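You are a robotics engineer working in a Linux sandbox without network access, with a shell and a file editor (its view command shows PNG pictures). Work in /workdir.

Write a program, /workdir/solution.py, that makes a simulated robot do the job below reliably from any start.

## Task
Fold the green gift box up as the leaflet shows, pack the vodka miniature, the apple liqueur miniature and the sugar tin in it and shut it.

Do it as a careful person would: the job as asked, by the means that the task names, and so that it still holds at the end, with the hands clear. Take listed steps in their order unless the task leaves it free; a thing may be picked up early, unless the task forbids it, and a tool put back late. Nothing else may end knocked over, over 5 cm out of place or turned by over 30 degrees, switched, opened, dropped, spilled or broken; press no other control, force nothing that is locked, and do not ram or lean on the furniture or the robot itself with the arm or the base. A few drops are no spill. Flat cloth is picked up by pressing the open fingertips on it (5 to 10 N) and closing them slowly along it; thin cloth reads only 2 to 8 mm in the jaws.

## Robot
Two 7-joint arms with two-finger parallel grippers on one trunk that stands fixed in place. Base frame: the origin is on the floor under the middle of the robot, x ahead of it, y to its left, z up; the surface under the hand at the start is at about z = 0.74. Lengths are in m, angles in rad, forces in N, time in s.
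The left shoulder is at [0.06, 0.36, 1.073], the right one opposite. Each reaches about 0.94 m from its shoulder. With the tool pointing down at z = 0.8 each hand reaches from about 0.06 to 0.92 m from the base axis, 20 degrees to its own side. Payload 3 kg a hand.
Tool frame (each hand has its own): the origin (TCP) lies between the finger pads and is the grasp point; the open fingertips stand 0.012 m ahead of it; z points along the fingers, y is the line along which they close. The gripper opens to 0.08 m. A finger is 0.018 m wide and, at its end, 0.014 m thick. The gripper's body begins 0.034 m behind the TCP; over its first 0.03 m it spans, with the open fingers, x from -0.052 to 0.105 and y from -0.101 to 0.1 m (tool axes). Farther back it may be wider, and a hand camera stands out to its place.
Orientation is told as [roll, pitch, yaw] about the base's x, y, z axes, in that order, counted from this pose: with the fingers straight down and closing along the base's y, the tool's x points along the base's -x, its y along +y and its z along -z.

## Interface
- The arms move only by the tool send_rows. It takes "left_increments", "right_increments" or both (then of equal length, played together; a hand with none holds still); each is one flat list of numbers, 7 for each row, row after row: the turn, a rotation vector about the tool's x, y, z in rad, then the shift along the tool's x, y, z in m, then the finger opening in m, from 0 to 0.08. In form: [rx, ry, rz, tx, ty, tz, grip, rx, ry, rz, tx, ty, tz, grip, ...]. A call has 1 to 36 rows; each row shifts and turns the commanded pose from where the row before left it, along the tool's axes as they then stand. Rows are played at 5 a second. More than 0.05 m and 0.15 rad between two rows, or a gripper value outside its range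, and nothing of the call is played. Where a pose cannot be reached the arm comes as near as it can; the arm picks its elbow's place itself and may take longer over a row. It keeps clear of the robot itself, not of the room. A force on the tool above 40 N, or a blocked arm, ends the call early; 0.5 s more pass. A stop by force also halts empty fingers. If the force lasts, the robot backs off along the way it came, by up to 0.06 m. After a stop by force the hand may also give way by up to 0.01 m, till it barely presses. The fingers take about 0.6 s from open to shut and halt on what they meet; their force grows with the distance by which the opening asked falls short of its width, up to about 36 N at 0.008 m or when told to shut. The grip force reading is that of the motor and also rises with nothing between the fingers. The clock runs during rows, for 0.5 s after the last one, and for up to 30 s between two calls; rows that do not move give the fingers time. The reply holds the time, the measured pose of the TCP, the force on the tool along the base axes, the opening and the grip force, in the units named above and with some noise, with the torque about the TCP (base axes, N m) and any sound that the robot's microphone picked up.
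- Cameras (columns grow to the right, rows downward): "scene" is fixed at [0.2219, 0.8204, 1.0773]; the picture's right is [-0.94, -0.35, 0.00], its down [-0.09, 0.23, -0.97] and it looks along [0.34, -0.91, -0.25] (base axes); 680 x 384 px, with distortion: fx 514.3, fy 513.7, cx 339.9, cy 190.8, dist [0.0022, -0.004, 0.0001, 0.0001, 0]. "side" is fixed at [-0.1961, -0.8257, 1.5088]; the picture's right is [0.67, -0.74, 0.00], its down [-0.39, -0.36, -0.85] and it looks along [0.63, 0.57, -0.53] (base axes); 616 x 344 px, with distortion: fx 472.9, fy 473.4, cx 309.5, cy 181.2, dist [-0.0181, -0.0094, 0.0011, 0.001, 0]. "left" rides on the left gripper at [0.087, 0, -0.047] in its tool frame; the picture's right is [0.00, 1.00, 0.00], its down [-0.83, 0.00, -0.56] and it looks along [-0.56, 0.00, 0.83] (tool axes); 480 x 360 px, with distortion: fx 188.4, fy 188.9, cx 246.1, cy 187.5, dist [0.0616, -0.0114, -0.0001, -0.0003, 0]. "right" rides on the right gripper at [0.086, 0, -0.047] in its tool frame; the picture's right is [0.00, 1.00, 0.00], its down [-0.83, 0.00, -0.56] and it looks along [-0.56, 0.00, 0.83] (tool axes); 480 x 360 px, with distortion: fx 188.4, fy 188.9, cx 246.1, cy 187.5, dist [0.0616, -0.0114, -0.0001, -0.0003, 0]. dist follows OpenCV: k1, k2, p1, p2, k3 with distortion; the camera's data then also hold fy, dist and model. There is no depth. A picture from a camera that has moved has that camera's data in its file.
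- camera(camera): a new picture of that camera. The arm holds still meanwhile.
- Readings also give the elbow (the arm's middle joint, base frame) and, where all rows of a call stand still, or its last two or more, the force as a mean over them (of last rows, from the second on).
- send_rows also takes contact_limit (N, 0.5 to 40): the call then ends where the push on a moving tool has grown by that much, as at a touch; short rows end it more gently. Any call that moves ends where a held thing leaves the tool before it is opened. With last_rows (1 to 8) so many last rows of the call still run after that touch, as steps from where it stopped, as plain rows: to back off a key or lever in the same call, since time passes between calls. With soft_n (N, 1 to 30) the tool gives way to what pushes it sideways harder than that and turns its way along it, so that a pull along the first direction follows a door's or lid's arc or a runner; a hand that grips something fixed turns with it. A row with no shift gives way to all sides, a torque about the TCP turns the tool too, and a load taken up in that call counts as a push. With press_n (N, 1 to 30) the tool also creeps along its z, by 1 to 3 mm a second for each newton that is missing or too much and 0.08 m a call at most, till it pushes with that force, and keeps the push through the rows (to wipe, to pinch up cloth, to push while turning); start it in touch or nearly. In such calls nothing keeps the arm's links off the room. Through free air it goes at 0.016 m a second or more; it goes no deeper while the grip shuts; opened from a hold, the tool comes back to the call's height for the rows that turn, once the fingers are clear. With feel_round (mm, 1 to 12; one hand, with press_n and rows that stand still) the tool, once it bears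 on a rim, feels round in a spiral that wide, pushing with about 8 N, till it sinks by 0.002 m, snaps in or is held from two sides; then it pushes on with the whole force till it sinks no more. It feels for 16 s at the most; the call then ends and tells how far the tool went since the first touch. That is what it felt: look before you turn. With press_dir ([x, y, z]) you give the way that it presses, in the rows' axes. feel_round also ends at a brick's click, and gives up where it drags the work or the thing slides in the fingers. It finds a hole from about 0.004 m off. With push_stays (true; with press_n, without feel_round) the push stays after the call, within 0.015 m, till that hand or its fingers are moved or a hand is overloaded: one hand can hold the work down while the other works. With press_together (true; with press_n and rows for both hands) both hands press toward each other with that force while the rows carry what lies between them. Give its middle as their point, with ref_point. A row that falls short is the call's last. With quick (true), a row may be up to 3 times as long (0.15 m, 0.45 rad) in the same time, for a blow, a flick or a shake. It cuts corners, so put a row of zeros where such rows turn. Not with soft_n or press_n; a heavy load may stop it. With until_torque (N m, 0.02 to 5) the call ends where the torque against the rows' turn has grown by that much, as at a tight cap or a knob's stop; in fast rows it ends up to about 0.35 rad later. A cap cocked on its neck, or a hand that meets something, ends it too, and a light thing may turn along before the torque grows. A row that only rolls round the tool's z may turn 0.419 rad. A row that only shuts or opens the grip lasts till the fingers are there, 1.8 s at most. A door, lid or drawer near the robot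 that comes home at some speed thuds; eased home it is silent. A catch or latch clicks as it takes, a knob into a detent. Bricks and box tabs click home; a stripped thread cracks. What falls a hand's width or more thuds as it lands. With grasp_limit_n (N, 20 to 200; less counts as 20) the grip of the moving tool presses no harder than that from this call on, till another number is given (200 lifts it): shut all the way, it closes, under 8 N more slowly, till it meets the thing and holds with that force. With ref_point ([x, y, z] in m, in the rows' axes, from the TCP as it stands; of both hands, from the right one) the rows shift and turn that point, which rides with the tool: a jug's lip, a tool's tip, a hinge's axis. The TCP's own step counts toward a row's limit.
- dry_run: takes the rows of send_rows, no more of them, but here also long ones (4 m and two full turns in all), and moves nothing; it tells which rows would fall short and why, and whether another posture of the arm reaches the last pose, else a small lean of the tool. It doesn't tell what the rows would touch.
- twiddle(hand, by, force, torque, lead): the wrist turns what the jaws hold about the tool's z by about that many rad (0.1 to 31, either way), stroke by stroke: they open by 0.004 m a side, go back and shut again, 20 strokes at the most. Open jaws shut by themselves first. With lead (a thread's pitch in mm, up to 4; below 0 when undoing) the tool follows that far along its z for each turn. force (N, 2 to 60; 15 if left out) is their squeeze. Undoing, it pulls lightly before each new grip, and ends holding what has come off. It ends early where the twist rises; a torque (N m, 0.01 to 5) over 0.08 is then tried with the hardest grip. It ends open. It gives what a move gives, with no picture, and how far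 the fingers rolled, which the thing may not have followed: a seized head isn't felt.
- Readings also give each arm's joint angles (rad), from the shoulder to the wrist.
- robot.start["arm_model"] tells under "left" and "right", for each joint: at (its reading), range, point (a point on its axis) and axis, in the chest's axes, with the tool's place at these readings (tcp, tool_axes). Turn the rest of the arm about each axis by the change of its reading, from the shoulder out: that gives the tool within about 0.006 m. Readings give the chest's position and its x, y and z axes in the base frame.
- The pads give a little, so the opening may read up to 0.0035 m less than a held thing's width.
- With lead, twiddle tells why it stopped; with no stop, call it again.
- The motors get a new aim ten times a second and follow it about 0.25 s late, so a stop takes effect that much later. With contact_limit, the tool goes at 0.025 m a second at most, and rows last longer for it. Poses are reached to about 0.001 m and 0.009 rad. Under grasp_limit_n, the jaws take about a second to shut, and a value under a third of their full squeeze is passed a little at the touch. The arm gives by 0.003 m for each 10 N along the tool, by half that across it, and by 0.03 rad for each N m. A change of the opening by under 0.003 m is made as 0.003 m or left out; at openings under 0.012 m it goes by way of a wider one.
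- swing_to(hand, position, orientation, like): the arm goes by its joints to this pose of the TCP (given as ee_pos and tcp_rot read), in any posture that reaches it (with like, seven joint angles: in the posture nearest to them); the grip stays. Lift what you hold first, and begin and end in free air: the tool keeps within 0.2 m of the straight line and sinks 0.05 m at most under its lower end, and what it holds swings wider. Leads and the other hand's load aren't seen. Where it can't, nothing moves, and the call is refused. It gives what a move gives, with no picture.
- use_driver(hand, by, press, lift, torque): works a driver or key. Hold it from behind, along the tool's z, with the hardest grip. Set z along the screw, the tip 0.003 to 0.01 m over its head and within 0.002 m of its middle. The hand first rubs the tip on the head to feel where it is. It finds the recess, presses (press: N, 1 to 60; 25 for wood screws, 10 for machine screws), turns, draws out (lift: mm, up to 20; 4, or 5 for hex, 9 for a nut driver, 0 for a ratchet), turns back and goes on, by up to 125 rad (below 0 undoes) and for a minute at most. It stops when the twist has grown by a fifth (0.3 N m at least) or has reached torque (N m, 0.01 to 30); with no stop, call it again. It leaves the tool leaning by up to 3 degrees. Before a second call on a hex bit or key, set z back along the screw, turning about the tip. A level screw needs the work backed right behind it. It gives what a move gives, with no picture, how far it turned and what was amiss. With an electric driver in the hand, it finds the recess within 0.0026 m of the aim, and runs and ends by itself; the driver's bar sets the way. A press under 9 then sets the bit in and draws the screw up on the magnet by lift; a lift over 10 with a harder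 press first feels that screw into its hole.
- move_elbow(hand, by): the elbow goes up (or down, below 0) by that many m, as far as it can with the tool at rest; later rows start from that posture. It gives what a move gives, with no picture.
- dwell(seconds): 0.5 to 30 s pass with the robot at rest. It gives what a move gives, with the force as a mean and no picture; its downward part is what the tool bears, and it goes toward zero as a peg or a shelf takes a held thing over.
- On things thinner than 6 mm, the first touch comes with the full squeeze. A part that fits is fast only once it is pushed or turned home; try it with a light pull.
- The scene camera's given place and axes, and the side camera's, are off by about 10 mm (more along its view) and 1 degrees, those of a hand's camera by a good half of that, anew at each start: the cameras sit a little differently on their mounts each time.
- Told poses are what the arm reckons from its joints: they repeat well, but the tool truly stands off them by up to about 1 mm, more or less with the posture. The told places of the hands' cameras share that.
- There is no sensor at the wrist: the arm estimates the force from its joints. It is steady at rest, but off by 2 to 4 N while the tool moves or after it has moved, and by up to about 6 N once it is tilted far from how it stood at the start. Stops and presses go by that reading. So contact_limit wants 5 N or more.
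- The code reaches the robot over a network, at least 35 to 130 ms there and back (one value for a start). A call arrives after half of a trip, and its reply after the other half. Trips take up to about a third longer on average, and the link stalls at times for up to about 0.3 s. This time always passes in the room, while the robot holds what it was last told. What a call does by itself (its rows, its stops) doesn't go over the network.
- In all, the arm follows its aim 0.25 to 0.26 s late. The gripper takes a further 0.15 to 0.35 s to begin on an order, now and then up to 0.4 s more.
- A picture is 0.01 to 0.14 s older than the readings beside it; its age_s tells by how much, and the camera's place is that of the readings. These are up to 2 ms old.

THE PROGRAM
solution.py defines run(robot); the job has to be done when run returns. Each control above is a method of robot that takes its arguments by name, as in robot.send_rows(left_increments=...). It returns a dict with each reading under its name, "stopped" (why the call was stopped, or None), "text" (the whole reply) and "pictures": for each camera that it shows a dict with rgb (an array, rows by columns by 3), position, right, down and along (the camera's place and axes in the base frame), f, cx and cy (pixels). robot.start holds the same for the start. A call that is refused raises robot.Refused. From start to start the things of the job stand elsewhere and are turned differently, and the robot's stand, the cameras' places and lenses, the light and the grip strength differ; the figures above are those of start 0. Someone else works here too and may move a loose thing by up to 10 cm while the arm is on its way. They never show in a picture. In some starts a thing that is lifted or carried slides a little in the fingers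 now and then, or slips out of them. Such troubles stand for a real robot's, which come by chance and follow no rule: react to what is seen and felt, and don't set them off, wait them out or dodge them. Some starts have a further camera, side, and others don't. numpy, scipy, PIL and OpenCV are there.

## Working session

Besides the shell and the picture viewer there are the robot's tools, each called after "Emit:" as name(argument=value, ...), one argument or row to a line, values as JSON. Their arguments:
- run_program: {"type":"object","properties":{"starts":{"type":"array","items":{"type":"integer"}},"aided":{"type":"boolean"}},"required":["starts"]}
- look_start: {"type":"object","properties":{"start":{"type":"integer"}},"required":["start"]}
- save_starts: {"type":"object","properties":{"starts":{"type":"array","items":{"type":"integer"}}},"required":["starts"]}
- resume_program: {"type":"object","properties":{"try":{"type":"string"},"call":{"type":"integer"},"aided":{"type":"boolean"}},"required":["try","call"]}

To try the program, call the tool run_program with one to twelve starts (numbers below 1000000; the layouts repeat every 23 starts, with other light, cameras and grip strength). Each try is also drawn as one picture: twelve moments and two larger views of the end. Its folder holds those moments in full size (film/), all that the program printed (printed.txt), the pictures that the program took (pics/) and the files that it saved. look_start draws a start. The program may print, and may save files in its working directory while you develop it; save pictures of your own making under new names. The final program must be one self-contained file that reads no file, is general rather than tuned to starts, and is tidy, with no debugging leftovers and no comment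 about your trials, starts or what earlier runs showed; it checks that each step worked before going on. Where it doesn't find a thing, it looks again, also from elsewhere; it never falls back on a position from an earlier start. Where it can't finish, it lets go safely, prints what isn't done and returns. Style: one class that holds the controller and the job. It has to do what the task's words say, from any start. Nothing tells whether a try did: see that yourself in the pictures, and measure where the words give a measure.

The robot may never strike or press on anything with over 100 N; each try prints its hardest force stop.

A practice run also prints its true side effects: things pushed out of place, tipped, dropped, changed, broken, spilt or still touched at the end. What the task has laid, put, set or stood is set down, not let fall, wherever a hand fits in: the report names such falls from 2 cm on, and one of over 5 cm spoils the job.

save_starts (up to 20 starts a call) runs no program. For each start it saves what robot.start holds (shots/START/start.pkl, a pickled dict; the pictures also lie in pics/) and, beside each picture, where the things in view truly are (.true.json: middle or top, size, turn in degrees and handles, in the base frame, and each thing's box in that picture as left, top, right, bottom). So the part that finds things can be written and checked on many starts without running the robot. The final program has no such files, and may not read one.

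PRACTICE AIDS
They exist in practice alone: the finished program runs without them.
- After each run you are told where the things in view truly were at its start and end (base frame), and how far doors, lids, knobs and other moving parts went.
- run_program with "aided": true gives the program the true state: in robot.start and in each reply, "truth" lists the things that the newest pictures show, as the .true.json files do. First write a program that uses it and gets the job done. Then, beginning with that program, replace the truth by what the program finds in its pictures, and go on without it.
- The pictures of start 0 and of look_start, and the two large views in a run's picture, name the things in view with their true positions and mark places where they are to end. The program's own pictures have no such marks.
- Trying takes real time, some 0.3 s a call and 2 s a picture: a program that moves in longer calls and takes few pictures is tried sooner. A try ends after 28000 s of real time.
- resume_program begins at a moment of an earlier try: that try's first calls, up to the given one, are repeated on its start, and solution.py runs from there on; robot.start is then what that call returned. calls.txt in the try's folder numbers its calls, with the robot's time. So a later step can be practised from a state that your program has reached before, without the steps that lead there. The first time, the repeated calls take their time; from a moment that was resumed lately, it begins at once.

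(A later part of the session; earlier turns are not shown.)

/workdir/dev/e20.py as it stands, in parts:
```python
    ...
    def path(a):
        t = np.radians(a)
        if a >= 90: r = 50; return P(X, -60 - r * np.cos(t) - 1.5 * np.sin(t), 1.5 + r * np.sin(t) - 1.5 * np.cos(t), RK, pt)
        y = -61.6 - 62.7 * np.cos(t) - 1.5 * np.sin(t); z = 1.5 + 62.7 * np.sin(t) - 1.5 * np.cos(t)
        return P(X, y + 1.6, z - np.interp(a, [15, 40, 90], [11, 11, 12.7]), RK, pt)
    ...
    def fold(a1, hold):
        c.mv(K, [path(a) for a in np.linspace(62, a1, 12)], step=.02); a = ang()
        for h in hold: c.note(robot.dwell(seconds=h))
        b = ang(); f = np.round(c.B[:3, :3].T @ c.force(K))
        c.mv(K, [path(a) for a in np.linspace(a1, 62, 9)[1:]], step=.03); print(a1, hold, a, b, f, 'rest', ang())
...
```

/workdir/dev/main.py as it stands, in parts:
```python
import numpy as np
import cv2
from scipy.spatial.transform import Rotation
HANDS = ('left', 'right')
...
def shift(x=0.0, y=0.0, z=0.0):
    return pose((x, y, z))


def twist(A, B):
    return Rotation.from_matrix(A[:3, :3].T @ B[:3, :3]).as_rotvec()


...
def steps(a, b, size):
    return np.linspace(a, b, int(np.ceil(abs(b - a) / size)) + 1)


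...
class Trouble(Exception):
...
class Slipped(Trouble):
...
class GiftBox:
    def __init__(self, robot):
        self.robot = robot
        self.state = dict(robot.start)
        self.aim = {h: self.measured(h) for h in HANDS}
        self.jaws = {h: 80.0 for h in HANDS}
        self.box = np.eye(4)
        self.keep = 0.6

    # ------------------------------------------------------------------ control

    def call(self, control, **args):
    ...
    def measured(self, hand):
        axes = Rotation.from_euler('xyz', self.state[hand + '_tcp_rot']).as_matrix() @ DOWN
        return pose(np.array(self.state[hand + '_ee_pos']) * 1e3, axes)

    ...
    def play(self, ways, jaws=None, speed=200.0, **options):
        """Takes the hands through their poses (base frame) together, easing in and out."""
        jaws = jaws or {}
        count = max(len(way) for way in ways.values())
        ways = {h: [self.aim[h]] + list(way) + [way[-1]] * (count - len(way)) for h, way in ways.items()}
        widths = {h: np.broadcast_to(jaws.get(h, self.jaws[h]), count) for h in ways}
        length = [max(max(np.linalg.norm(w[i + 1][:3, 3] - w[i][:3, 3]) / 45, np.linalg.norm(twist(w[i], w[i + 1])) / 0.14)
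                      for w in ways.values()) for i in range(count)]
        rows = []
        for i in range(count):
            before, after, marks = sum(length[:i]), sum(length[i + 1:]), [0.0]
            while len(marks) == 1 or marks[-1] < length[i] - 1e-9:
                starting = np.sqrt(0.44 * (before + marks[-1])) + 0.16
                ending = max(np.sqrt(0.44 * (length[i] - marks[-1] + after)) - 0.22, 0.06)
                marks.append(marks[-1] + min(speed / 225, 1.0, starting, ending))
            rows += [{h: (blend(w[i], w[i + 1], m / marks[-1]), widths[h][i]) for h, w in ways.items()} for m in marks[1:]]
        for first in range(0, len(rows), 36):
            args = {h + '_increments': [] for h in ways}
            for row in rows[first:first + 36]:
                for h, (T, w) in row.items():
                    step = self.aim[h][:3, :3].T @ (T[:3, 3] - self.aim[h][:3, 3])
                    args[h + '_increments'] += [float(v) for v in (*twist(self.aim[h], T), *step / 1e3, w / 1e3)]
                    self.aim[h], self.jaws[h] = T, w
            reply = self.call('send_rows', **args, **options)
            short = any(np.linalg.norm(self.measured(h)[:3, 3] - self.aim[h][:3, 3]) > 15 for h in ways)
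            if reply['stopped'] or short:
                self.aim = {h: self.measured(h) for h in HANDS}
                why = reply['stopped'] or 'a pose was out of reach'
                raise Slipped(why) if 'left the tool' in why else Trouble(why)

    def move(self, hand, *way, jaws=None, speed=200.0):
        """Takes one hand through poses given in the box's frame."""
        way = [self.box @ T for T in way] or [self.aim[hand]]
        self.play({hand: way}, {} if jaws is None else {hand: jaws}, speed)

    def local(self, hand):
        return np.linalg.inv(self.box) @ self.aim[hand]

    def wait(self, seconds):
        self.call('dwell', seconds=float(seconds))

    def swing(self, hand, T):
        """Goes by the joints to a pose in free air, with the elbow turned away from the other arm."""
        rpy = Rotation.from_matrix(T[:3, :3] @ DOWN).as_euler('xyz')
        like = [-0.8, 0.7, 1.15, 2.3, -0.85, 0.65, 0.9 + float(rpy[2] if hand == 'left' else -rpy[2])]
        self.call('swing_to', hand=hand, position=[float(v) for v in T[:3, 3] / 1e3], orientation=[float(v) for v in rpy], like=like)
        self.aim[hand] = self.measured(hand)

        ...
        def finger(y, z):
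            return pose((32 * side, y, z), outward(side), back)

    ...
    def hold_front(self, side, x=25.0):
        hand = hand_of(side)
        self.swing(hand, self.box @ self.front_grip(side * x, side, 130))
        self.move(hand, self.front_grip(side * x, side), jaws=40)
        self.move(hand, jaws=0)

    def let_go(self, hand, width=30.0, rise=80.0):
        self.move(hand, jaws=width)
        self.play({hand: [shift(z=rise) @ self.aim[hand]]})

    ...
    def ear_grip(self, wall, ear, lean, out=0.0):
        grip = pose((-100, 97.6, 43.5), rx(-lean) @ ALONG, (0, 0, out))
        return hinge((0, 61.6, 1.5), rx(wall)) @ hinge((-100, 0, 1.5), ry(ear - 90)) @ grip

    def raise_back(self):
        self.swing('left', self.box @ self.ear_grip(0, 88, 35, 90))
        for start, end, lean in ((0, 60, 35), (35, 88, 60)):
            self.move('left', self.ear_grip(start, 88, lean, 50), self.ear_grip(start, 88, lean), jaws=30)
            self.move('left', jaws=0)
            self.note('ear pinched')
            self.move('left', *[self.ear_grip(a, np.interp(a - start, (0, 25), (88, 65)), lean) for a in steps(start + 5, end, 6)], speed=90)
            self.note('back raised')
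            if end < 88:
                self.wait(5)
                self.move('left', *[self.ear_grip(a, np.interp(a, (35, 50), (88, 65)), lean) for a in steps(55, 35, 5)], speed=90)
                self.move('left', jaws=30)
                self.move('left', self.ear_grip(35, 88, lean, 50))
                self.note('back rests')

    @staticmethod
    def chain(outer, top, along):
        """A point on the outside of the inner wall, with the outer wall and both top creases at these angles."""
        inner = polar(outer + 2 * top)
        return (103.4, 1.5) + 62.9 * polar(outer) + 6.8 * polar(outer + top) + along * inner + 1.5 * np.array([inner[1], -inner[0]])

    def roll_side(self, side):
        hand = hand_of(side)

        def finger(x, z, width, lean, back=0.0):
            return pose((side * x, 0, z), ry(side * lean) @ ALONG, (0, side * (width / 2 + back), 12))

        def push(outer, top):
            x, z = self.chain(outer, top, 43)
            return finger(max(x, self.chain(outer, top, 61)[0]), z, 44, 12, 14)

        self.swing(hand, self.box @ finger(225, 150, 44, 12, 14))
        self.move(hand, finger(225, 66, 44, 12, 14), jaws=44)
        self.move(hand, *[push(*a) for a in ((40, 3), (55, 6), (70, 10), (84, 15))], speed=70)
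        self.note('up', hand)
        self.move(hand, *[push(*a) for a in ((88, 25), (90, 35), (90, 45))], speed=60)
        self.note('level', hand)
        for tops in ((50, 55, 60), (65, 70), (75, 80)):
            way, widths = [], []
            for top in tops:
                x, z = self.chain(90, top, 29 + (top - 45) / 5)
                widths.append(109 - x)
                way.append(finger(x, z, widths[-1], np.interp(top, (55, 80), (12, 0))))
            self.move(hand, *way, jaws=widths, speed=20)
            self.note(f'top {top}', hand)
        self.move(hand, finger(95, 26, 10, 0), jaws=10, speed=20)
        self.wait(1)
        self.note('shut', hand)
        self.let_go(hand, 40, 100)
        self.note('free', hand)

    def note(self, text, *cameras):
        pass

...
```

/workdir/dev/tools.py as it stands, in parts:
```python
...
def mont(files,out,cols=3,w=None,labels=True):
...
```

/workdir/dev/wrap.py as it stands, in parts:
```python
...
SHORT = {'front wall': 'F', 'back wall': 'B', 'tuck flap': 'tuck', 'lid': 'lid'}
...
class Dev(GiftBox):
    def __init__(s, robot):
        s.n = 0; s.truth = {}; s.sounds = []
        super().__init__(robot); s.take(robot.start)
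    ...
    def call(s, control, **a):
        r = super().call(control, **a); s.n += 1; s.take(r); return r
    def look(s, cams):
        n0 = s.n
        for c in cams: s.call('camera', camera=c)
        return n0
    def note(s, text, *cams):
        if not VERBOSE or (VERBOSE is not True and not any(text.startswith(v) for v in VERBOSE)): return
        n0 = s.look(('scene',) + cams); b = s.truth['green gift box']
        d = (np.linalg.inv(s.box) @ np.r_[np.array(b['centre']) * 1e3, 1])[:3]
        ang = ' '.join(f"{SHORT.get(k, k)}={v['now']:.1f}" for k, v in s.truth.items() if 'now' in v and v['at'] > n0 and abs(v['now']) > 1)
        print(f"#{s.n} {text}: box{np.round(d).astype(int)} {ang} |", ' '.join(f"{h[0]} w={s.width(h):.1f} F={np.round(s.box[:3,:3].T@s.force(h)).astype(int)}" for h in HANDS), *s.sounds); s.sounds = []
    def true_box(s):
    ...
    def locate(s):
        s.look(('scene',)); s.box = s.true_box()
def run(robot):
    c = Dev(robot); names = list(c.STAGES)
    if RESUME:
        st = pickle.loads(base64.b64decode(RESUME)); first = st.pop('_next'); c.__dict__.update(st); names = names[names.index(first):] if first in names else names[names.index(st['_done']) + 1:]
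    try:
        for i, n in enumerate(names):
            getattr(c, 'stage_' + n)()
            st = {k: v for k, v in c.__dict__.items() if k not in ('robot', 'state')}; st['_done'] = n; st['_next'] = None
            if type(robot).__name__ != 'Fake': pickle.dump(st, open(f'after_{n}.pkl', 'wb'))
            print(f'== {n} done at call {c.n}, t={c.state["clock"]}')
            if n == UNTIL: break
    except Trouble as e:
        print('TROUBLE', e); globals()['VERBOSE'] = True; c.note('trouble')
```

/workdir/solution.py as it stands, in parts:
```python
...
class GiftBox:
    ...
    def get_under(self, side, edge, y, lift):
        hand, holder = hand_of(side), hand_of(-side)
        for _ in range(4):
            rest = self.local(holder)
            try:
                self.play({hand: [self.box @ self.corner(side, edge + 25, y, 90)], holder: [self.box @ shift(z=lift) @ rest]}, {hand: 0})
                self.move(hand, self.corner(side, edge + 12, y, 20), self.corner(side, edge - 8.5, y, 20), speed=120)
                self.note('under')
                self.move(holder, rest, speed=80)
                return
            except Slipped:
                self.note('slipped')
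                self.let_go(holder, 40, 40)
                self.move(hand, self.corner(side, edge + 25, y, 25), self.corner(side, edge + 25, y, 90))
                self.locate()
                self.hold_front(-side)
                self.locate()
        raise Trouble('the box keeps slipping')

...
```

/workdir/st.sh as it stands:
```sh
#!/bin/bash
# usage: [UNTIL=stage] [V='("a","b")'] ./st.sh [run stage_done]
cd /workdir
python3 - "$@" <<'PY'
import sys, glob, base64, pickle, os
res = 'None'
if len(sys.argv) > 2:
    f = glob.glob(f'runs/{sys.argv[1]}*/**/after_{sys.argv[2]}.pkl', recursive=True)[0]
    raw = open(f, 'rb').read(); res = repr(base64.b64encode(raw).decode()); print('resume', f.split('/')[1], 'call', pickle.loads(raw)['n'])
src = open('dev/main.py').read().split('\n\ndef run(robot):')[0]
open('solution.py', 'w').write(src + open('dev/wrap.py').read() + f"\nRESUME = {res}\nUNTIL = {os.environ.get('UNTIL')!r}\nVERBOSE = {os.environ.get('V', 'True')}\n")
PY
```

View /workdir/runs/043_start22/film.png

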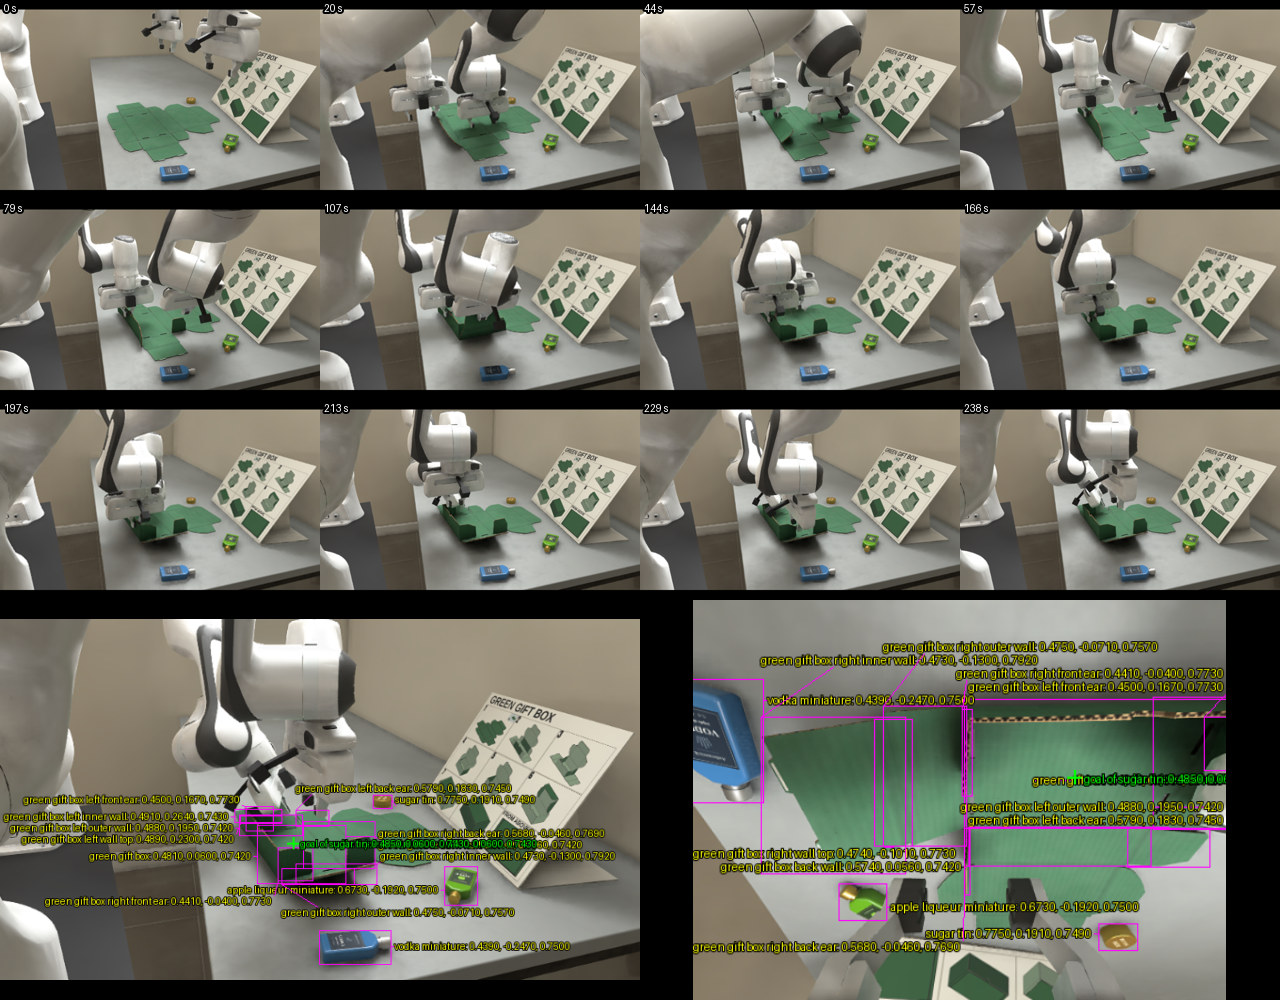

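```bash
cd /workdir && sed -n 42,62p runs/043_start22/calls.txt | tr '\n' ';'; ls runs/043_start22
```

```text
42 115.4 s send_rows;43 117.6 s send_rows;44 119.3 s swing_to;45 121.8 s swing_to;46 124.0 s send_rows;47 125.1 s send_rows;48 125.2 s camera;49 127.4 s send_rows;50 129.9 s send_rows;51 132.3 s send_rows;52 136.1 s send_rows;53 143.6 s dwell;54 143.7 s camera;55 146.8 s send_rows;56 146.9 s camera;57 150.3 s send_rows;58 154.8 s send_rows;59 162.4 s dwell;60 165.6 s send_rows;61 166.7 s send_rows;62 168.9 s send_rows;after_back.pkl
after_front.pkl
after_left_flaps.pkl
after_right_flaps.pkl
after_right_side.pkl
calls.txt
film
film.png
pics
printed.txt
solution.py
```

```bash
cd /workdir && UNTIL=left_flaps ./st.sh 043 right_flaps && sed -i "s/self.note('under')/self.note('under', hand)/" solution.py
```

```text
resume 043_start22 call 43
```

Emit:
resume_program(
  try="043_start22",
  call=43,
  aided=true,
)

```text
start 22: the program ran to its end; ended at 167 s after 21 calls; force stops 0; side effects: gift box front is still touched; picture: runs/044_start22/film.png
truly, at the start (base frame, m): green gift box middle [0.477, 0.067, 0.741], turned -93.0 degrees; vodka miniature middle [0.439, -0.247, 0.75], turned -108.0 degrees; green gift box inside top [0.481, 0.067, 0.743], turned -93.0 degrees; apple liqueur miniature middle [0.673, -0.192, 0.75], turned 126.0 degrees; sugar tin middle [0.775, 0.191, 0.749], turned -144.0 degrees; green gift box left lid wing middle [0.669, 0.171, 0.741], turned to 0.0 degrees (shut 90.0, open 0.0); green gift box left back ear middle [0.576, 0.189, 0.741], turned to 0.0 degrees (shut 90.0, open 0.0); green gift box lid middle [0.661, 0.056, 0.741], turned to -0.0 degrees (shut 90.0, open 0.0); green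 gift box back wall middle [0.57, 0.061, 0.741], turned to -0.0 degrees (shut 90.0, open 0.0); green gift box right inner wall middle [0.465, -0.137, 0.741], turned to 0.0 degrees (shut 90.0, open 0.0); green gift box left outer wall middle [0.485, 0.202, 0.741], turned to 0.0 degrees (shut 90.0, open 0.0); green gift box left wall top middle [0.487, 0.236, 0.741], turned to 0.0 degrees (shut 90.0, open 0.0); green gift box right back ear middle [0.561, -0.066, 0.741], turned to 0.0 degrees (shut 90.0, open 0.0); green gift box left inner wall middle [0.489, 0.271, 0.741], turned to 0.0 degrees (shut 90.0, open 0.0); green gift box right wall top middle [0.467, -0.103, 0.741], turned to 0.0 degrees (shut 90.0, open 0.0); green gift box tuck flap middle [0.749, 0.051, 0.741], turned to -0.0 degrees (shut 90.0, open 0.0)
truly, at the end (base frame, m): green gift box middle [0.482, 0.068, 0.742], turned -93.0 degrees; vodka miniature middle [0.439, -0.247, 0.75], turned -108.0 degrees; green gift box inside top [0.486, 0.068, 0.743], turned -93.0 degrees; apple liqueur miniature middle [0.673, -0.192, 0.75], turned 126.0 degrees; sugar tin middle [0.775, 0.191, 0.749], turned -144.0 degrees; green gift box front wall middle [0.421, 0.072, 0.773], turned to 89.6 degrees (shut 90.0, open 0.0); green gift box left front ear middle [0.454, 0.172, 0.772], turned to 85.3 degrees (shut 90.0, open 0.0); green gift box right front ear middle [0.442, -0.032, 0.772], turned to 85.4 degrees (shut 90.0, open 0.0); green gift box left outer wall middle [0.49, 0.203, 0.742], turned to 0.4 degrees (shut 90.0, open 0.0); green gift box left wall top middle [0.492, 0.238, 0.742], turned to -0.3 degrees (shut 90.0, open 0.0); green gift box right outer wall middle [0.475, -0.062, 0.757],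 turned to 28.7 degrees (shut 90.0, open 0.0); green gift box left inner wall middle [0.494, 0.272, 0.742], turned to -0.4 degrees (shut 90.0, open 0.0); green gift box right wall top middle [0.473, -0.093, 0.774], turned to 3.9 degrees (shut 90.0, open 0.0); green gift box left back ear middle [0.58, 0.165, 0.769], turned to 85.6 degrees (shut 90.0, open 0.0); green gift box back wall middle [0.575, 0.063, 0.742], turned to -0.0 degrees (shut 90.0, open 0.0); green gift box right back ear middle [0.568, -0.038, 0.769], turned to 86.5 degrees (shut 90.0, open 0.0)
truly, parts that move: green gift box left lid wing turns from 90 (shut) to 0 (open) degrees: 0 at the start, 0 to 0.1 on the way, 0.1 at the end; green gift box left back ear turns from 90 (shut) to 0 (open) degrees: 0 at the start, 0 to 145.7 on the way, 85.6 at the end; green gift box lid turns from 90 (shut) to 0 (open) degrees: -0 at the start, -0 to 0.3 on the way, 0.1 at the end; green gift box back wall turns from 90 (shut) to 0 (open) degrees: -0 at the start, -0.1 to 0.7 on the way, -0 at the end; green gift box right inner wall turns from 90 (shut) to 0 (open) degrees: 0 at the start, -0.9 to 7.9 on the way, 2.1 at the end; green gift box left outer wall turns from 90 (shut) to 0 (open) degrees: 0 at the start, -6.9 to 0.4 on the way, 0.4 at the end; green gift box left wall top turns from 90 (shut) to 0 (open) degrees: 0 at the start, -1.6 to 0 on the way, -0.3 at the end; green gift box right back ear turns from 90 (shut) to 0 (open) degrees: 0 at the start, 0 to 147.2 on the way, 86.5 at the end
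#52 under: box[ 1 -3 65] lo=-6.9 lt=-1.6 li=-1.1 rt=3.9 ro=28.8 F=77.0 lfe=-8.9 rfe=85.4 | l w=0.0 F=[-2 -1 -1] r w=3.0 F=[0 1 0]
#56 back ear held: box[ 0 -1  2] lbe=145.5 rt=3.9 ro=28.7 F=89.6 lfe=-8.9 rfe=85.4 | l w=0.0 F=[-1  1  1] r w=3.0 F=[ 0 -1 -1]
#58 back ear: box[ 0 -1  2] lbe=85.7 rt=3.9 ro=28.7 F=89.6 lfe=-8.9 rfe=85.4 | l w=0.0 F=[ 1  1 -2] r w=3.0 F=[-1  0 -2]
#62 front ear held: box[ 0 -1  2] lbe=85.6 rbe=86.5 rt=3.9 ro=28.7 F=89.6 lfe=144.6 rfe=85.4 | l w=0.0 F=[-1  0 -2] r w=3.0 F=[-1  0  0]
#64 front ear: box[ 0 -1  2] lbe=85.6 rbe=86.5 rt=3.9 ro=28.7 F=89.7 lfe=85.3 rfe=85.4 | l w=0.0 F=[ 1  1 -2] r w=3.0 F=[-2  1  1]
== left_flaps done at call 64, t=167.3
```

```bash
cd /workdir && python3 - <<'E'
s=open('dev/main.py').read()
old=s[s.index("        self.swing(hand, self.box @ finger(225, 150, 44, 12, 14))"):s.index("        self.note('up', hand)")]
new="""        self.swing(hand, self.box @ finger(245, 150, 44, 12, 14))
        self.move(hand, finger(245, 42, 44, 12, 14), jaws=44)
        self.move(hand, *[push(*a) for a in ((20, 2), (30, 2), (42, 4), (55, 6), (70, 10), (84, 15))], speed=70)
"""
s=s.replace(old,new)
open('dev/main.py','w').write(s)
E
./st.sh 044 left_flaps
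```

```text
resume 044_start22 call 64
```

Emit:
resume_program(
  try="044_start22",
  call=64,
  aided=true,
)

```text
start 22: the program ran to its end; ended at 234 s after 41 calls; force stops 0; side effects: gift box left back ear is still touched; gift box right side is still touched; gift box right inner is still touched; picture: runs/045_start22/film.png
truly, at the start (base frame, m): green gift box middle [0.477, 0.067, 0.741], turned -93.0 degrees; vodka miniature middle [0.439, -0.247, 0.75], turned -108.0 degrees; green gift box inside top [0.481, 0.067, 0.743], turned -93.0 degrees; apple liqueur miniature middle [0.673, -0.192, 0.75], turned 126.0 degrees; sugar tin middle [0.775, 0.191, 0.749], turned -144.0 degrees; green gift box left lid wing middle [0.669, 0.171, 0.741], turned to 0.0 degrees (shut 90.0, open 0.0); green gift box left back ear middle [0.576, 0.189, 0.741], turned to 0.0 degrees (shut 90.0, open 0.0); green gift box lid middle [0.661, 0.056, 0.741], turned to -0.0 degrees (shut 90.0, open 0.0); green gift box back wall middle [0.57, 0.061, 0.741], turned to -0.0 degrees (shut 90.0, open 0.0); green gift box right inner wall middle [0.465, -0.137, 0.741], turned to 0.0 degrees (shut 90.0, open 0.0); green gift box left outer wall middle [0.485, 0.202, 0.741], turned to 0.0 degrees (shut 90.0, open 0.0); green gift box left wall top middle [0.487, 0.236, 0.741], turned to 0.0 degrees (shut 90.0, open 0.0); green gift box right back ear middle [0.561, -0.066, 0.741], turned to 0.0 degrees (shut 90.0, open 0.0); green gift box left inner wall middle [0.489, 0.271, 0.741], turned to 0.0 degrees (shut 90.0, open 0.0); green gift box right wall top middle [0.467, -0.103, 0.741], turned to 0.0 degrees (shut 90.0, open 0.0); green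 gift box tuck flap middle [0.749, 0.051, 0.741], turned to -0.0 degrees (shut 90.0, open 0.0)
truly, at the end (base frame, m): green gift box middle [0.48, 0.067, 0.742], turned -95.0 degrees; vodka miniature middle [0.439, -0.247, 0.75], turned -108.0 degrees; green gift box inside top [0.484, 0.066, 0.744], turned -95.0 degrees; apple liqueur miniature middle [0.673, -0.192, 0.75], turned 126.0 degrees; sugar tin middle [0.775, 0.191, 0.749], turned -144.0 degrees; green gift box right inner wall middle [0.472, -0.017, 0.782], turned to 101.7 degrees (shut 90.0, open 0.0); green gift box right outer wall middle [0.47, -0.037, 0.773], turned to 88.9 degrees (shut 90.0, open 0.0); green gift box left back ear middle [0.532, 0.173, 0.777], turned to 66.1 degrees (shut 90.0, open 0.0); green gift box right wall top middle [0.47, -0.035, 0.807], turned to 49.0 degrees (shut 90.0, open 0.0); green gift box right back ear middle [0.51, -0.037, 0.776], turned to 89.3 degrees (shut 90.0, open 0.0); green gift box right front ear middle [0.434, -0.03, 0.774], turned to 89.4 degrees (shut 90.0, open 0.0); green gift box left outer wall middle [0.492, 0.201, 0.743], turned to 0.3 degrees (shut 90.0, open 0.0); green gift box left front ear middle [0.453, 0.172, 0.775], turned to 85.2 degrees (shut 90.0, open 0.0); green gift box left wall top middle [0.495, 0.236, 0.744], turned to -0.3 degrees (shut 90.0, open 0.0); green gift box left inner wall middle [0.498, 0.27, 0.744], turned to -0.4 degrees (shut 90.0, open 0.0); green gift box left lid wing middle [0.574, 0.173, 0.865], turned to 0.1 degrees (shut 90.0, open 0.0)
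truly, parts that move: green gift box left lid wing turns from 90 (shut) to 0 (open) degrees: 0 at the start, 0 to 0.1 on the way, 0.1 at the end; green gift box left back ear turns from 90 (shut) to 0 (open) degrees: 0 at the start, 0 to 145.7 on the way, 66.1 at the end; green gift box lid turns from 90 (shut) to 0 (open) degrees: -0 at the start, -0.1 to 0.1 on the way, -0.1 at the end; green gift box back wall turns from 90 (shut) to 0 (open) degrees: -0 at the start, -0 to 77.2 on the way, 77.2 at the end; green gift box right inner wall turns from 90 (shut) to 0 (open) degrees: 0 at the start, 0 to 101.7 on the way, 101.7 at the end; green gift box left outer wall turns from 90 (shut) to 0 (open) degrees: 0 at the start, -6.9 to 0.4 on the way, 0.3 at the end; green gift box left wall top turns from 90 (shut) to 0 (open) degrees: 0 at the start, -1.6 to 0 on the way, -0.3 at the end; green gift box right back ear turns from 90 (shut) to 0 (open) degrees: 0 at the start, 0 to 97.7 on the way, 89.3 at the end
#74 ear pinched: box[0 0 2] lbe=88.2 ri=2.1 rt=3.9 ro=28.6 F=89.9 lfe=85.3 rfe=85.4 | l w=3.0 F=[0 1 1] r w=3.0 F=[0 1 0]
#76 back raised: box[-1 -2  2] lbe=64.5 rbe=86.5 rt=3.9 ro=27.6 F=90.3 lfe=85.3 rfe=85.4 | l w=3.0 F=[1 2 5] r w=3.0 F=[-1 -1 -2]
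#81 back rests: box[0 0 2] lbe=85.7 B=24.9 ri=2.0 rt=3.9 ro=27.6 F=89.9 lfe=85.3 rfe=85.4 | l w=30.0 F=[ 1  1 -2] r w=3.0 F=[-1 -1 -1]
#84 ear pinched: box[0 0 2] lbe=88.5 B=24.5 ri=2.0 rt=3.9 ro=27.6 F=89.9 lfe=85.3 rfe=85.4 | l w=3.0 F=[0 0 1] r w=3.0 F=[0 1 0]
#86 back raised: box[ 0 -1  1] lbe=66.1 rbe=86.4 rt=3.9 ro=27.6 F=90.3 lfe=85.3 rfe=85.4 | l w=3.8 F=[0 2 3] r w=3.0 F=[-1 -1 -2]
== back done at call 88, t=214.4
#94 up: box[-2 -1  1] lbe=67.2 ri=6.1 rbe=89.4 rt=8.7 ro=89.4 lfe=85.2 rfe=89.5 | l w=3.4 F=[1 1 2] r w=43.7 F=[ 1  0 -3]
#97 level: box[-3 -2  1] lbe=68.2 ri=22.5 rbe=97.7 rt=65.6 ro=90.3 lfe=85.2 rfe=89.9 | l w=3.4 F=[1 0 0] r w=44.1 F=[-1 -2  4]
#100 top 60: box[-3 -2  1] lbe=68.3 ri=62.9 rbe=94.9 rt=56.7 ro=90.3 lfe=85.2 rfe=89.9 | l w=3.4 F=[0 1 0] r w=41.0 F=[ 1 -1  4]
#103 top 70: box[-2 -2  2] lbe=66.9 ri=87.3 rbe=89.1 rt=52.7 ro=88.3 lfe=85.2 rfe=89.3 | l w=3.4 F=[1 1 0] r w=35.3 F=[-2  1  3]
TROUBLE stopped in row 9 (right hand): the held thing left the tool; the commanded pose is now the measured one
#105 trouble: box[ 0 -2  2] lbe=66.1 ri=101.7 rbe=89.3 rt=49.0 ro=88.9 lfe=85.2 rfe=89.4 | l w=3.0 F=[ 2 -1  0] r w=27.0 F=[-2  2  2]
```

```bash
cd /workdir && ls runs/045_start22/pics | grep png | tr '\n' ' '; python3 dev/tools.py last 'pics/*right.png' 3 620
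```

```text
088_scene.png 094_scene.png 098_scene.png 100_scene.png 106_scene.png 109_scene.png 111_scene.png 114_scene.png 118_scene.png 119_right.png 121_scene.png 122_right.png 124_scene.png 125_right.png 127_scene.png 128_right.png 130_scene.png /workdir/runs/045_start22 4
```

View /workdir/v/m.png

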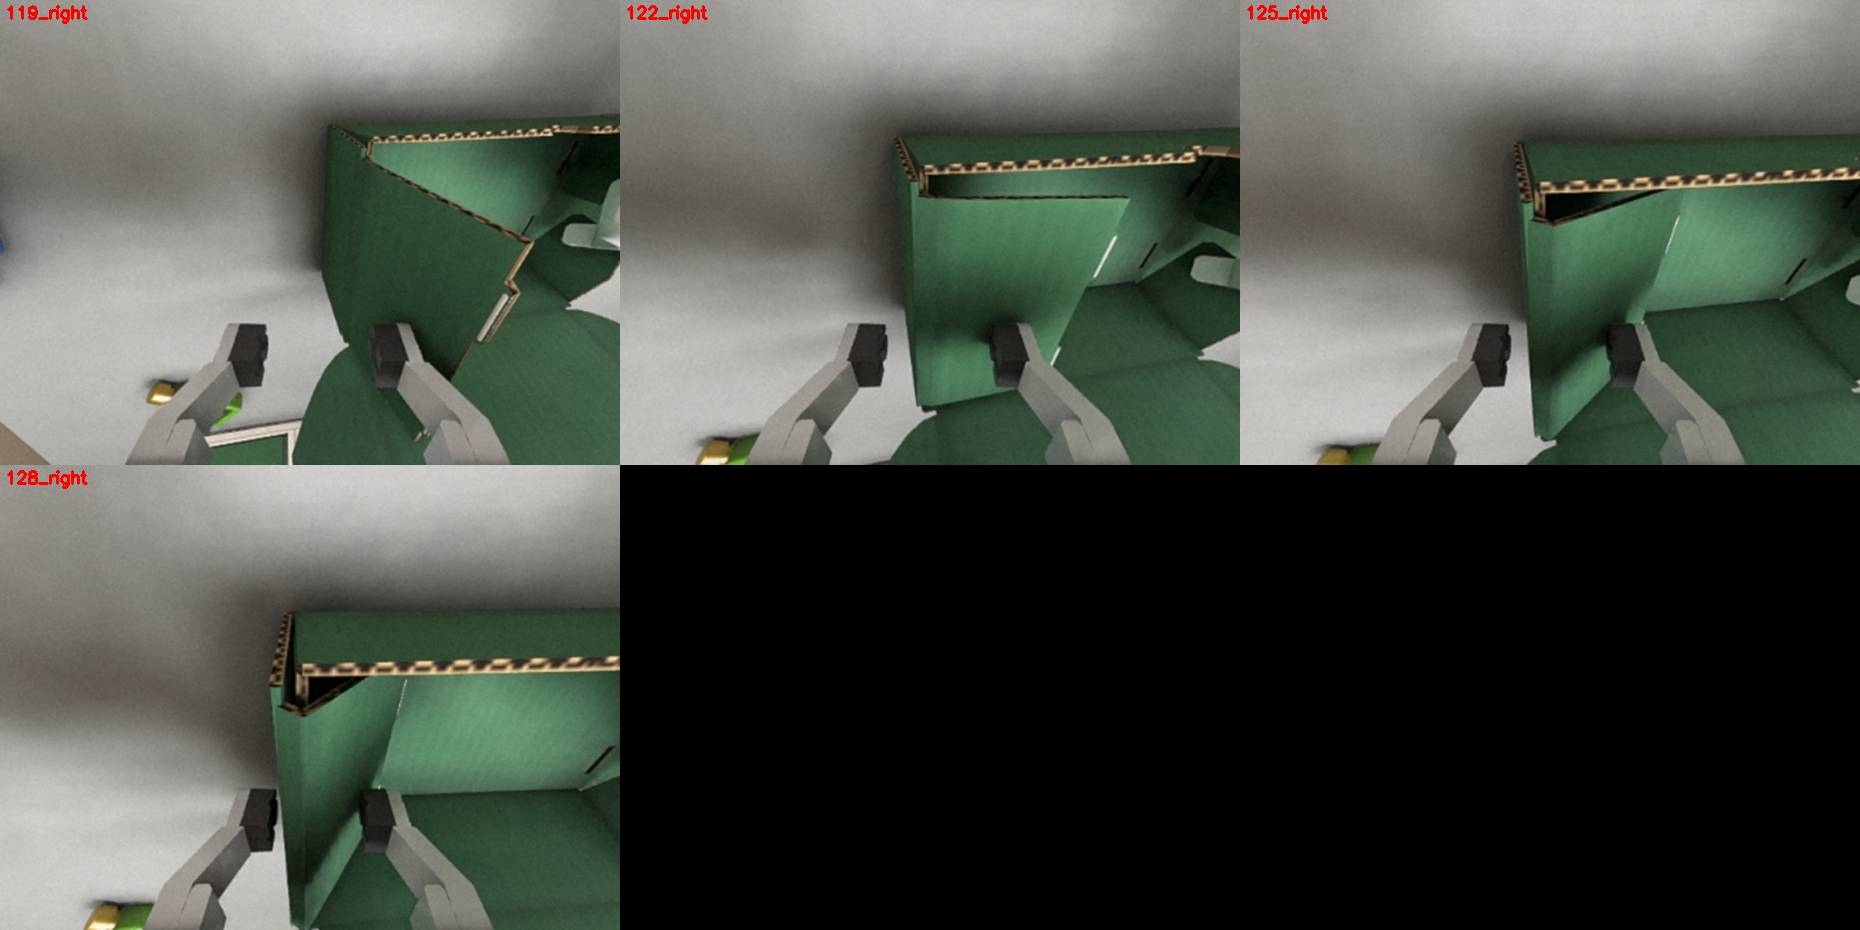

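```bash
cd /workdir && python3 - <<'E'
s=open('dev/main.py').read()
old=s[s.index("        for first in range(0, len(rows), 36):"):s.index("    def local(self, hand):")]
new='''        while rows:
            args = {h + '_increments': [] for h in ways}
            for row in rows[:36]:
                for h, (T, w) in row.items():
                    step = self.aim[h][:3, :3].T @ (T[:3, 3] - self.aim[h][:3, 3])
                    args[h + '_increments'] += [float(v) for v in (*twist(self.aim[h], T), *step / 1e3, w / 1e3)]
                    self.aim[h], self.jaws[h] = T, w
            why = self.call('send_rows', **args, **options)['stopped']
            if not why and all(np.linalg.norm(self.measured(h)[:3, 3] - self.aim[h][:3, 3]) < 15 for h in ways):
                rows = rows[36:]
                continue
            self.aim = {h: self.measured(h) for h in HANDS}
            lost = re.search(r'row (\\d+) \\((\\w+) hand\\).*left the tool', why or '')
            if not lost:
                raise Trouble(why or 'a pose was out of reach')
            if lost[2] in self.holding:
                raise Slipped(why)
            rows = rows[max(int(lost[1]) - 1, 1):]

    def move(self, hand, *way, jaws=None, speed=200.0):
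        """Takes one hand through poses given in the box's frame."""
        way = [self.box @ T for T in way] or [self.aim[hand]]
        self.play({hand: way}, {} if jaws is None else {hand: jaws}, speed)

    def pinch(self, hand):
        self.move(hand, jaws=0)
        self.holding.add(hand)

    def release(self, hand, width=30.0):
        self.holding.discard(hand)
        self.move(hand, jaws=width)

'''
s=s.replace(old,new).replace("import numpy as np\n","import re\n\nimport numpy as np\n",1)
s=s.replace("        self.keep = 0.6\n","        self.keep = 0.6\n        self.holding = set()\n        self.fold = {}\n")
s=s.replace("""jaws=40)
        self.move(hand, jaws=0)""","""jaws=40)
        self.pinch(hand)""")
s=s.replace("""        self.move(hand, jaws=width)
        self.play({hand: [shift(z=rise)""","""        self.release(hand, width)
        self.play({hand: [shift(z=rise)""")
old=s[s.index("        for start, end, lean in ((0, 60, 35)"):s.index("    @staticmethod\n    def chain")]
new='''        for end, lean in ((60, 35), (89, 60)):
            start = self.fold['B']
            self.move('left', self.ear_grip(start, 88, lean, 50), self.ear_grip(start, 88, lean), jaws=30)
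            self.pinch('left')
            self.note('ear pinched')
            self.move('left', *[self.ear_grip(a, np.interp(a - start, (0, 25), (88, 65)), lean) for a in steps(start + 5, end, 6)], speed=90)
            self.note('back raised')
            if end < 88:
                self.wait(5)
                self.move('left', *[self.ear_grip(a, np.interp(a, (30, 45), (88, 65)), lean) for a in steps(55, 28, 5)], speed=90)
                self.release('left')
                self.move('left', self.ear_grip(28, 88, lean, 50))
                self.locate()
                self.note('back rests')

'''
s=s.replace(old,new)
open('dev/main.py','w').write(s)
w=open('dev/wrap.py').read()
w=w.replace("""        s.look(('scene',)); s.box = s.true_box()""","""        s.look(('scene', 'left', 'right')); s.box = s.true_box()
        s.fold = {SHORT[k]: v['now'] for k, v in s.truth.items() if k in SHORT}""")
w=w.replace("""        ang = ' '.join(f"{SHORT.get(k, k)}={v['now']:.1f}" for k, v in s.truth.items() if 'now' in v and v['at'] > n0 and abs(v['now']) > 1)""",
"""        ang = ' '.join(f"{SHORT[k]}={s.truth[k]['now']:.1f}" for k in SHORT if k in s.truth and s.truth[k]['at'] > n0 and (abs(s.truth[k]['now'] - s.shown.get(k, 0)) > 0.6))
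        s.shown.update({k: v['now'] for k, v in s.truth.items() if k in SHORT and v['at'] > n0 and abs(v['now'] - s.shown.get(k, 0)) > 0.6})""")
w=w.replace("s.n = 0; s.truth = {}; s.sounds = []","s.n = 0; s.truth = {}; s.sounds = []; s.shown = {}")
w=w.replace("n0 = s.look(('scene',) + cams)","n0 = s.look(('scene', 'left', 'right'))")
open('dev/wrap.py','w').write(w)
E
./st.sh 044 left_flaps && sed -i "s/c.__dict__.update(st);/c.__dict__.update(st); c.holding = c.holding or {'right'};/" solution.py && python3 -c "import ast;ast.parse(open('solution.py').read())"
```

```text
resume 044_start22 call 64
```

Emit:
resume_program(
  try="044_start22",
  call=64,
  aided=true,
)

```text
start 22: the program ran to its end; ended at 244 s after 74 calls; force stops 0; side effects: gift box left back ear is still touched; picture: runs/046_start22/film.png
truly, at the start (base frame, m): green gift box middle [0.477, 0.067, 0.741], turned -93.0 degrees; vodka miniature middle [0.439, -0.247, 0.75], turned -108.0 degrees; green gift box inside top [0.481, 0.067, 0.743], turned -93.0 degrees; apple liqueur miniature middle [0.673, -0.192, 0.75], turned 126.0 degrees; sugar tin middle [0.775, 0.191, 0.749], turned -144.0 degrees; green gift box left lid wing middle [0.669, 0.171, 0.741], turned to 0.0 degrees (shut 90.0, open 0.0); green gift box left back ear middle [0.576, 0.189, 0.741], turned to 0.0 degrees (shut 90.0, open 0.0); green gift box lid middle [0.661, 0.056, 0.741], turned to -0.0 degrees (shut 90.0, open 0.0); green gift box back wall middle [0.57, 0.061, 0.741], turned to -0.0 degrees (shut 90.0, open 0.0); green gift box right inner wall middle [0.465, -0.137, 0.741], turned to 0.0 degrees (shut 90.0, open 0.0); green gift box left outer wall middle [0.485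, 0.202, 0.741], turned to 0.0 degrees (shut 90.0, open 0.0); green gift box left wall top middle [0.487, 0.236, 0.741], turned to 0.0 degrees (shut 90.0, open 0.0); green gift box right back ear middle [0.561, -0.066, 0.741], turned to 0.0 degrees (shut 90.0, open 0.0); green gift box left inner wall middle [0.489, 0.271, 0.741], turned to 0.0 degrees (shut 90.0, open 0.0); green gift box right wall top middle [0.467, -0.103, 0.741], turned to 0.0 degrees (shut 90.0, open 0.0); green gift box tuck flap middle [0.749, 0.051, 0.741], turned to -0.0 degrees (shut 90.0, open 0.0)
truly, at the end (base frame, m): green gift box middle [0.484, 0.067, 0.742], turned -92.0 degrees; vodka miniature middle [0.439, -0.247, 0.75], turned -108.0 degrees; green gift box inside top [0.488, 0.067, 0.743], turned -92.0 degrees; apple liqueur miniature middle [0.673, -0.192, 0.75], turned 126.0 degrees; sugar tin middle [0.775, 0.191, 0.749], turned -144.0 degrees; green gift box left back ear middle [0.527, 0.177, 0.773], turned to 64.0 degrees (shut 90.0, open 0.0); green gift box left outer wall middle [0.49, 0.202, 0.742], turned to 0.5 degrees (shut 90.0, open 0.0); green gift box left front ear middle [0.452, 0.17, 0.773], turned to 85.2 degrees (shut 90.0, open 0.0); green gift box right inner wall middle [0.479, -0.048, 0.815], turned to 36.3 degrees (shut 90.0, open 0.0); green gift box left wall top middle [0.491, 0.236, 0.742], turned to -0.2 degrees (shut 90.0, open 0.0); green gift box right lid wing middle [0.545, -0.051, 0.866], turned to 0.0 degrees (shut 90.0, open 0.0); green gift box right wall top middle [0.478, -0.074, 0.794], turned to 57.4 degrees (shut 90.0, open 0.0); green gift box left lid wing middle [0.555, 0.179, 0.865], turned to 0.1 degrees (shut 90.0, open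 0.0); green gift box left inner wall middle [0.492, 0.271, 0.742], turned to -0.3 degrees (shut 90.0, open 0.0); green gift box right front ear middle [0.443, -0.034, 0.774], turned to 85.5 degrees (shut 90.0, open 0.0); green gift box right back ear middle [0.515, -0.036, 0.773], turned to 86.7 degrees (shut 90.0, open 0.0)
truly, parts that move: green gift box left lid wing turns from 90 (shut) to 0 (open) degrees: 0 at the start, 0 to 0.1 on the way, 0.1 at the end; green gift box left back ear turns from 90 (shut) to 0 (open) degrees: 0 at the start, 0 to 88.6 on the way, 64 at the end; green gift box lid turns from 90 (shut) to 0 (open) degrees: -0 at the start, -0 to 0.1 on the way, -0 at the end; green gift box back wall turns from 90 (shut) to 0 (open) degrees: -0 at the start, -0 to 87.3 on the way, 87.3 at the end; green gift box right inner wall turns from 90 (shut) to 0 (open) degrees: 0 at the start, 0 to 67.4 on the way, 36.3 at the end; green gift box left outer wall turns from 90 (shut) to 0 (open) degrees: 0 at the start, 0 to 0.5 on the way, 0.5 at the end; green gift box left wall top turns from 90 (shut) to 0 (open) degrees: 0 at the start, -0.3 to 0 on the way, -0.2 at the end; green gift box right back ear turns from 90 (shut) to 0 (open) degrees: 0 at the start, 0 to 90 on the way, 86.7 at the end
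#78 ear pinched: box[0 0 2] F=90.0 lfe=85.3 lbe=88.2 rfe=85.4 ro=28.6 rt=3.9 ri=2.0 | l w=3.0 F=[-1  2  0] r w=3.0 F=[ 1  0 -2]
#82 back raised: box[-1 -1  2] lbe=64.7 rbe=86.5 ro=26.3 | l w=3.0 F=[0 1 5] r w=3.0 F=[-1 -2 -1]
#92 back rests: box[0 0 2] B=24.7 lbe=85.7 | l w=30.0 F=[ 0 -1 -2] r w=3.0 F=[-3 -1 -1]
#97 ear pinched: box[0 0 2] lbe=88.4 | l w=3.0 F=[-1  1  1] r w=3.0 F=[ 1 -1 -1]
#101 back raised: box[0 0 2] lbe=65.0 | l w=3.0 F=[1 1 5] r w=3.0 F=[-1  1 -1]
== back done at call 103, t=217.0
#112 up: box[-1 -1  2] rfe=89.5 rbe=89.5 ro=89.7 rt=9.0 ri=6.4 | l w=3.0 F=[1 0 6] r w=43.7 F=[-1 -1 -1]
#116 level: box[-2 -1  1] lbe=65.8 ro=90.4 rt=74.6 ri=12.7 | l w=3.0 F=[1 1 4] r w=44.1 F=[0 1 2]
#120 top 60: box[-2 -1  1] rt=98.8 ri=11.6 | l w=3.0 F=[1 1 5] r w=41.0 F=[-1  2  2]
#124 top 70: box[-1 -1  1] rt=99.4 ri=34.7 | l w=3.0 F=[1 0 5] r w=35.0 F=[-3  0  4]
#128 top 80: box[ 0 -1  1] lbe=65.1 ri=56.7 | l w=3.0 F=[2 0 5] r w=27.0 F=[-2  0  3]
#133 shut: box[ 0 -1  1] ro=89.1 rt=94.8 ri=67.4 | l w=3.0 F=[2 1 4] r w=19.0 F=[-4 -3 17]
#138 free: box[1 1 2] lbe=64.0 rfe=85.5 rbe=86.7 rt=57.4 ri=36.3 | l w=3.0 F=[2 0 4] r w=39.5 F=[ 0 -2 -1]
== right_side done at call 138, t=243.8
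```

```bash
cd /workdir
python3 dev/tools.py last 'pics/*right.png' 3 620 | cat; python3 - <<'E'
import glob,sys
sys.path.insert(0,'/workdir/dev')
from tools import mont
r=sorted(glob.glob('/workdir/runs/046*/pics/*right.png'))[-4:-1]; l=sorted(glob.glob('/workdir/runs/046*/pics/*left.png'))[-2:-1]; s=sorted(glob.glob('/workdir/runs/046*/pics/*scene.png'))[-2:]
mont(r+l+s,'/workdir/v/m.png',3,600)
E
```

```text
/workdir/runs/046_start22 15
```

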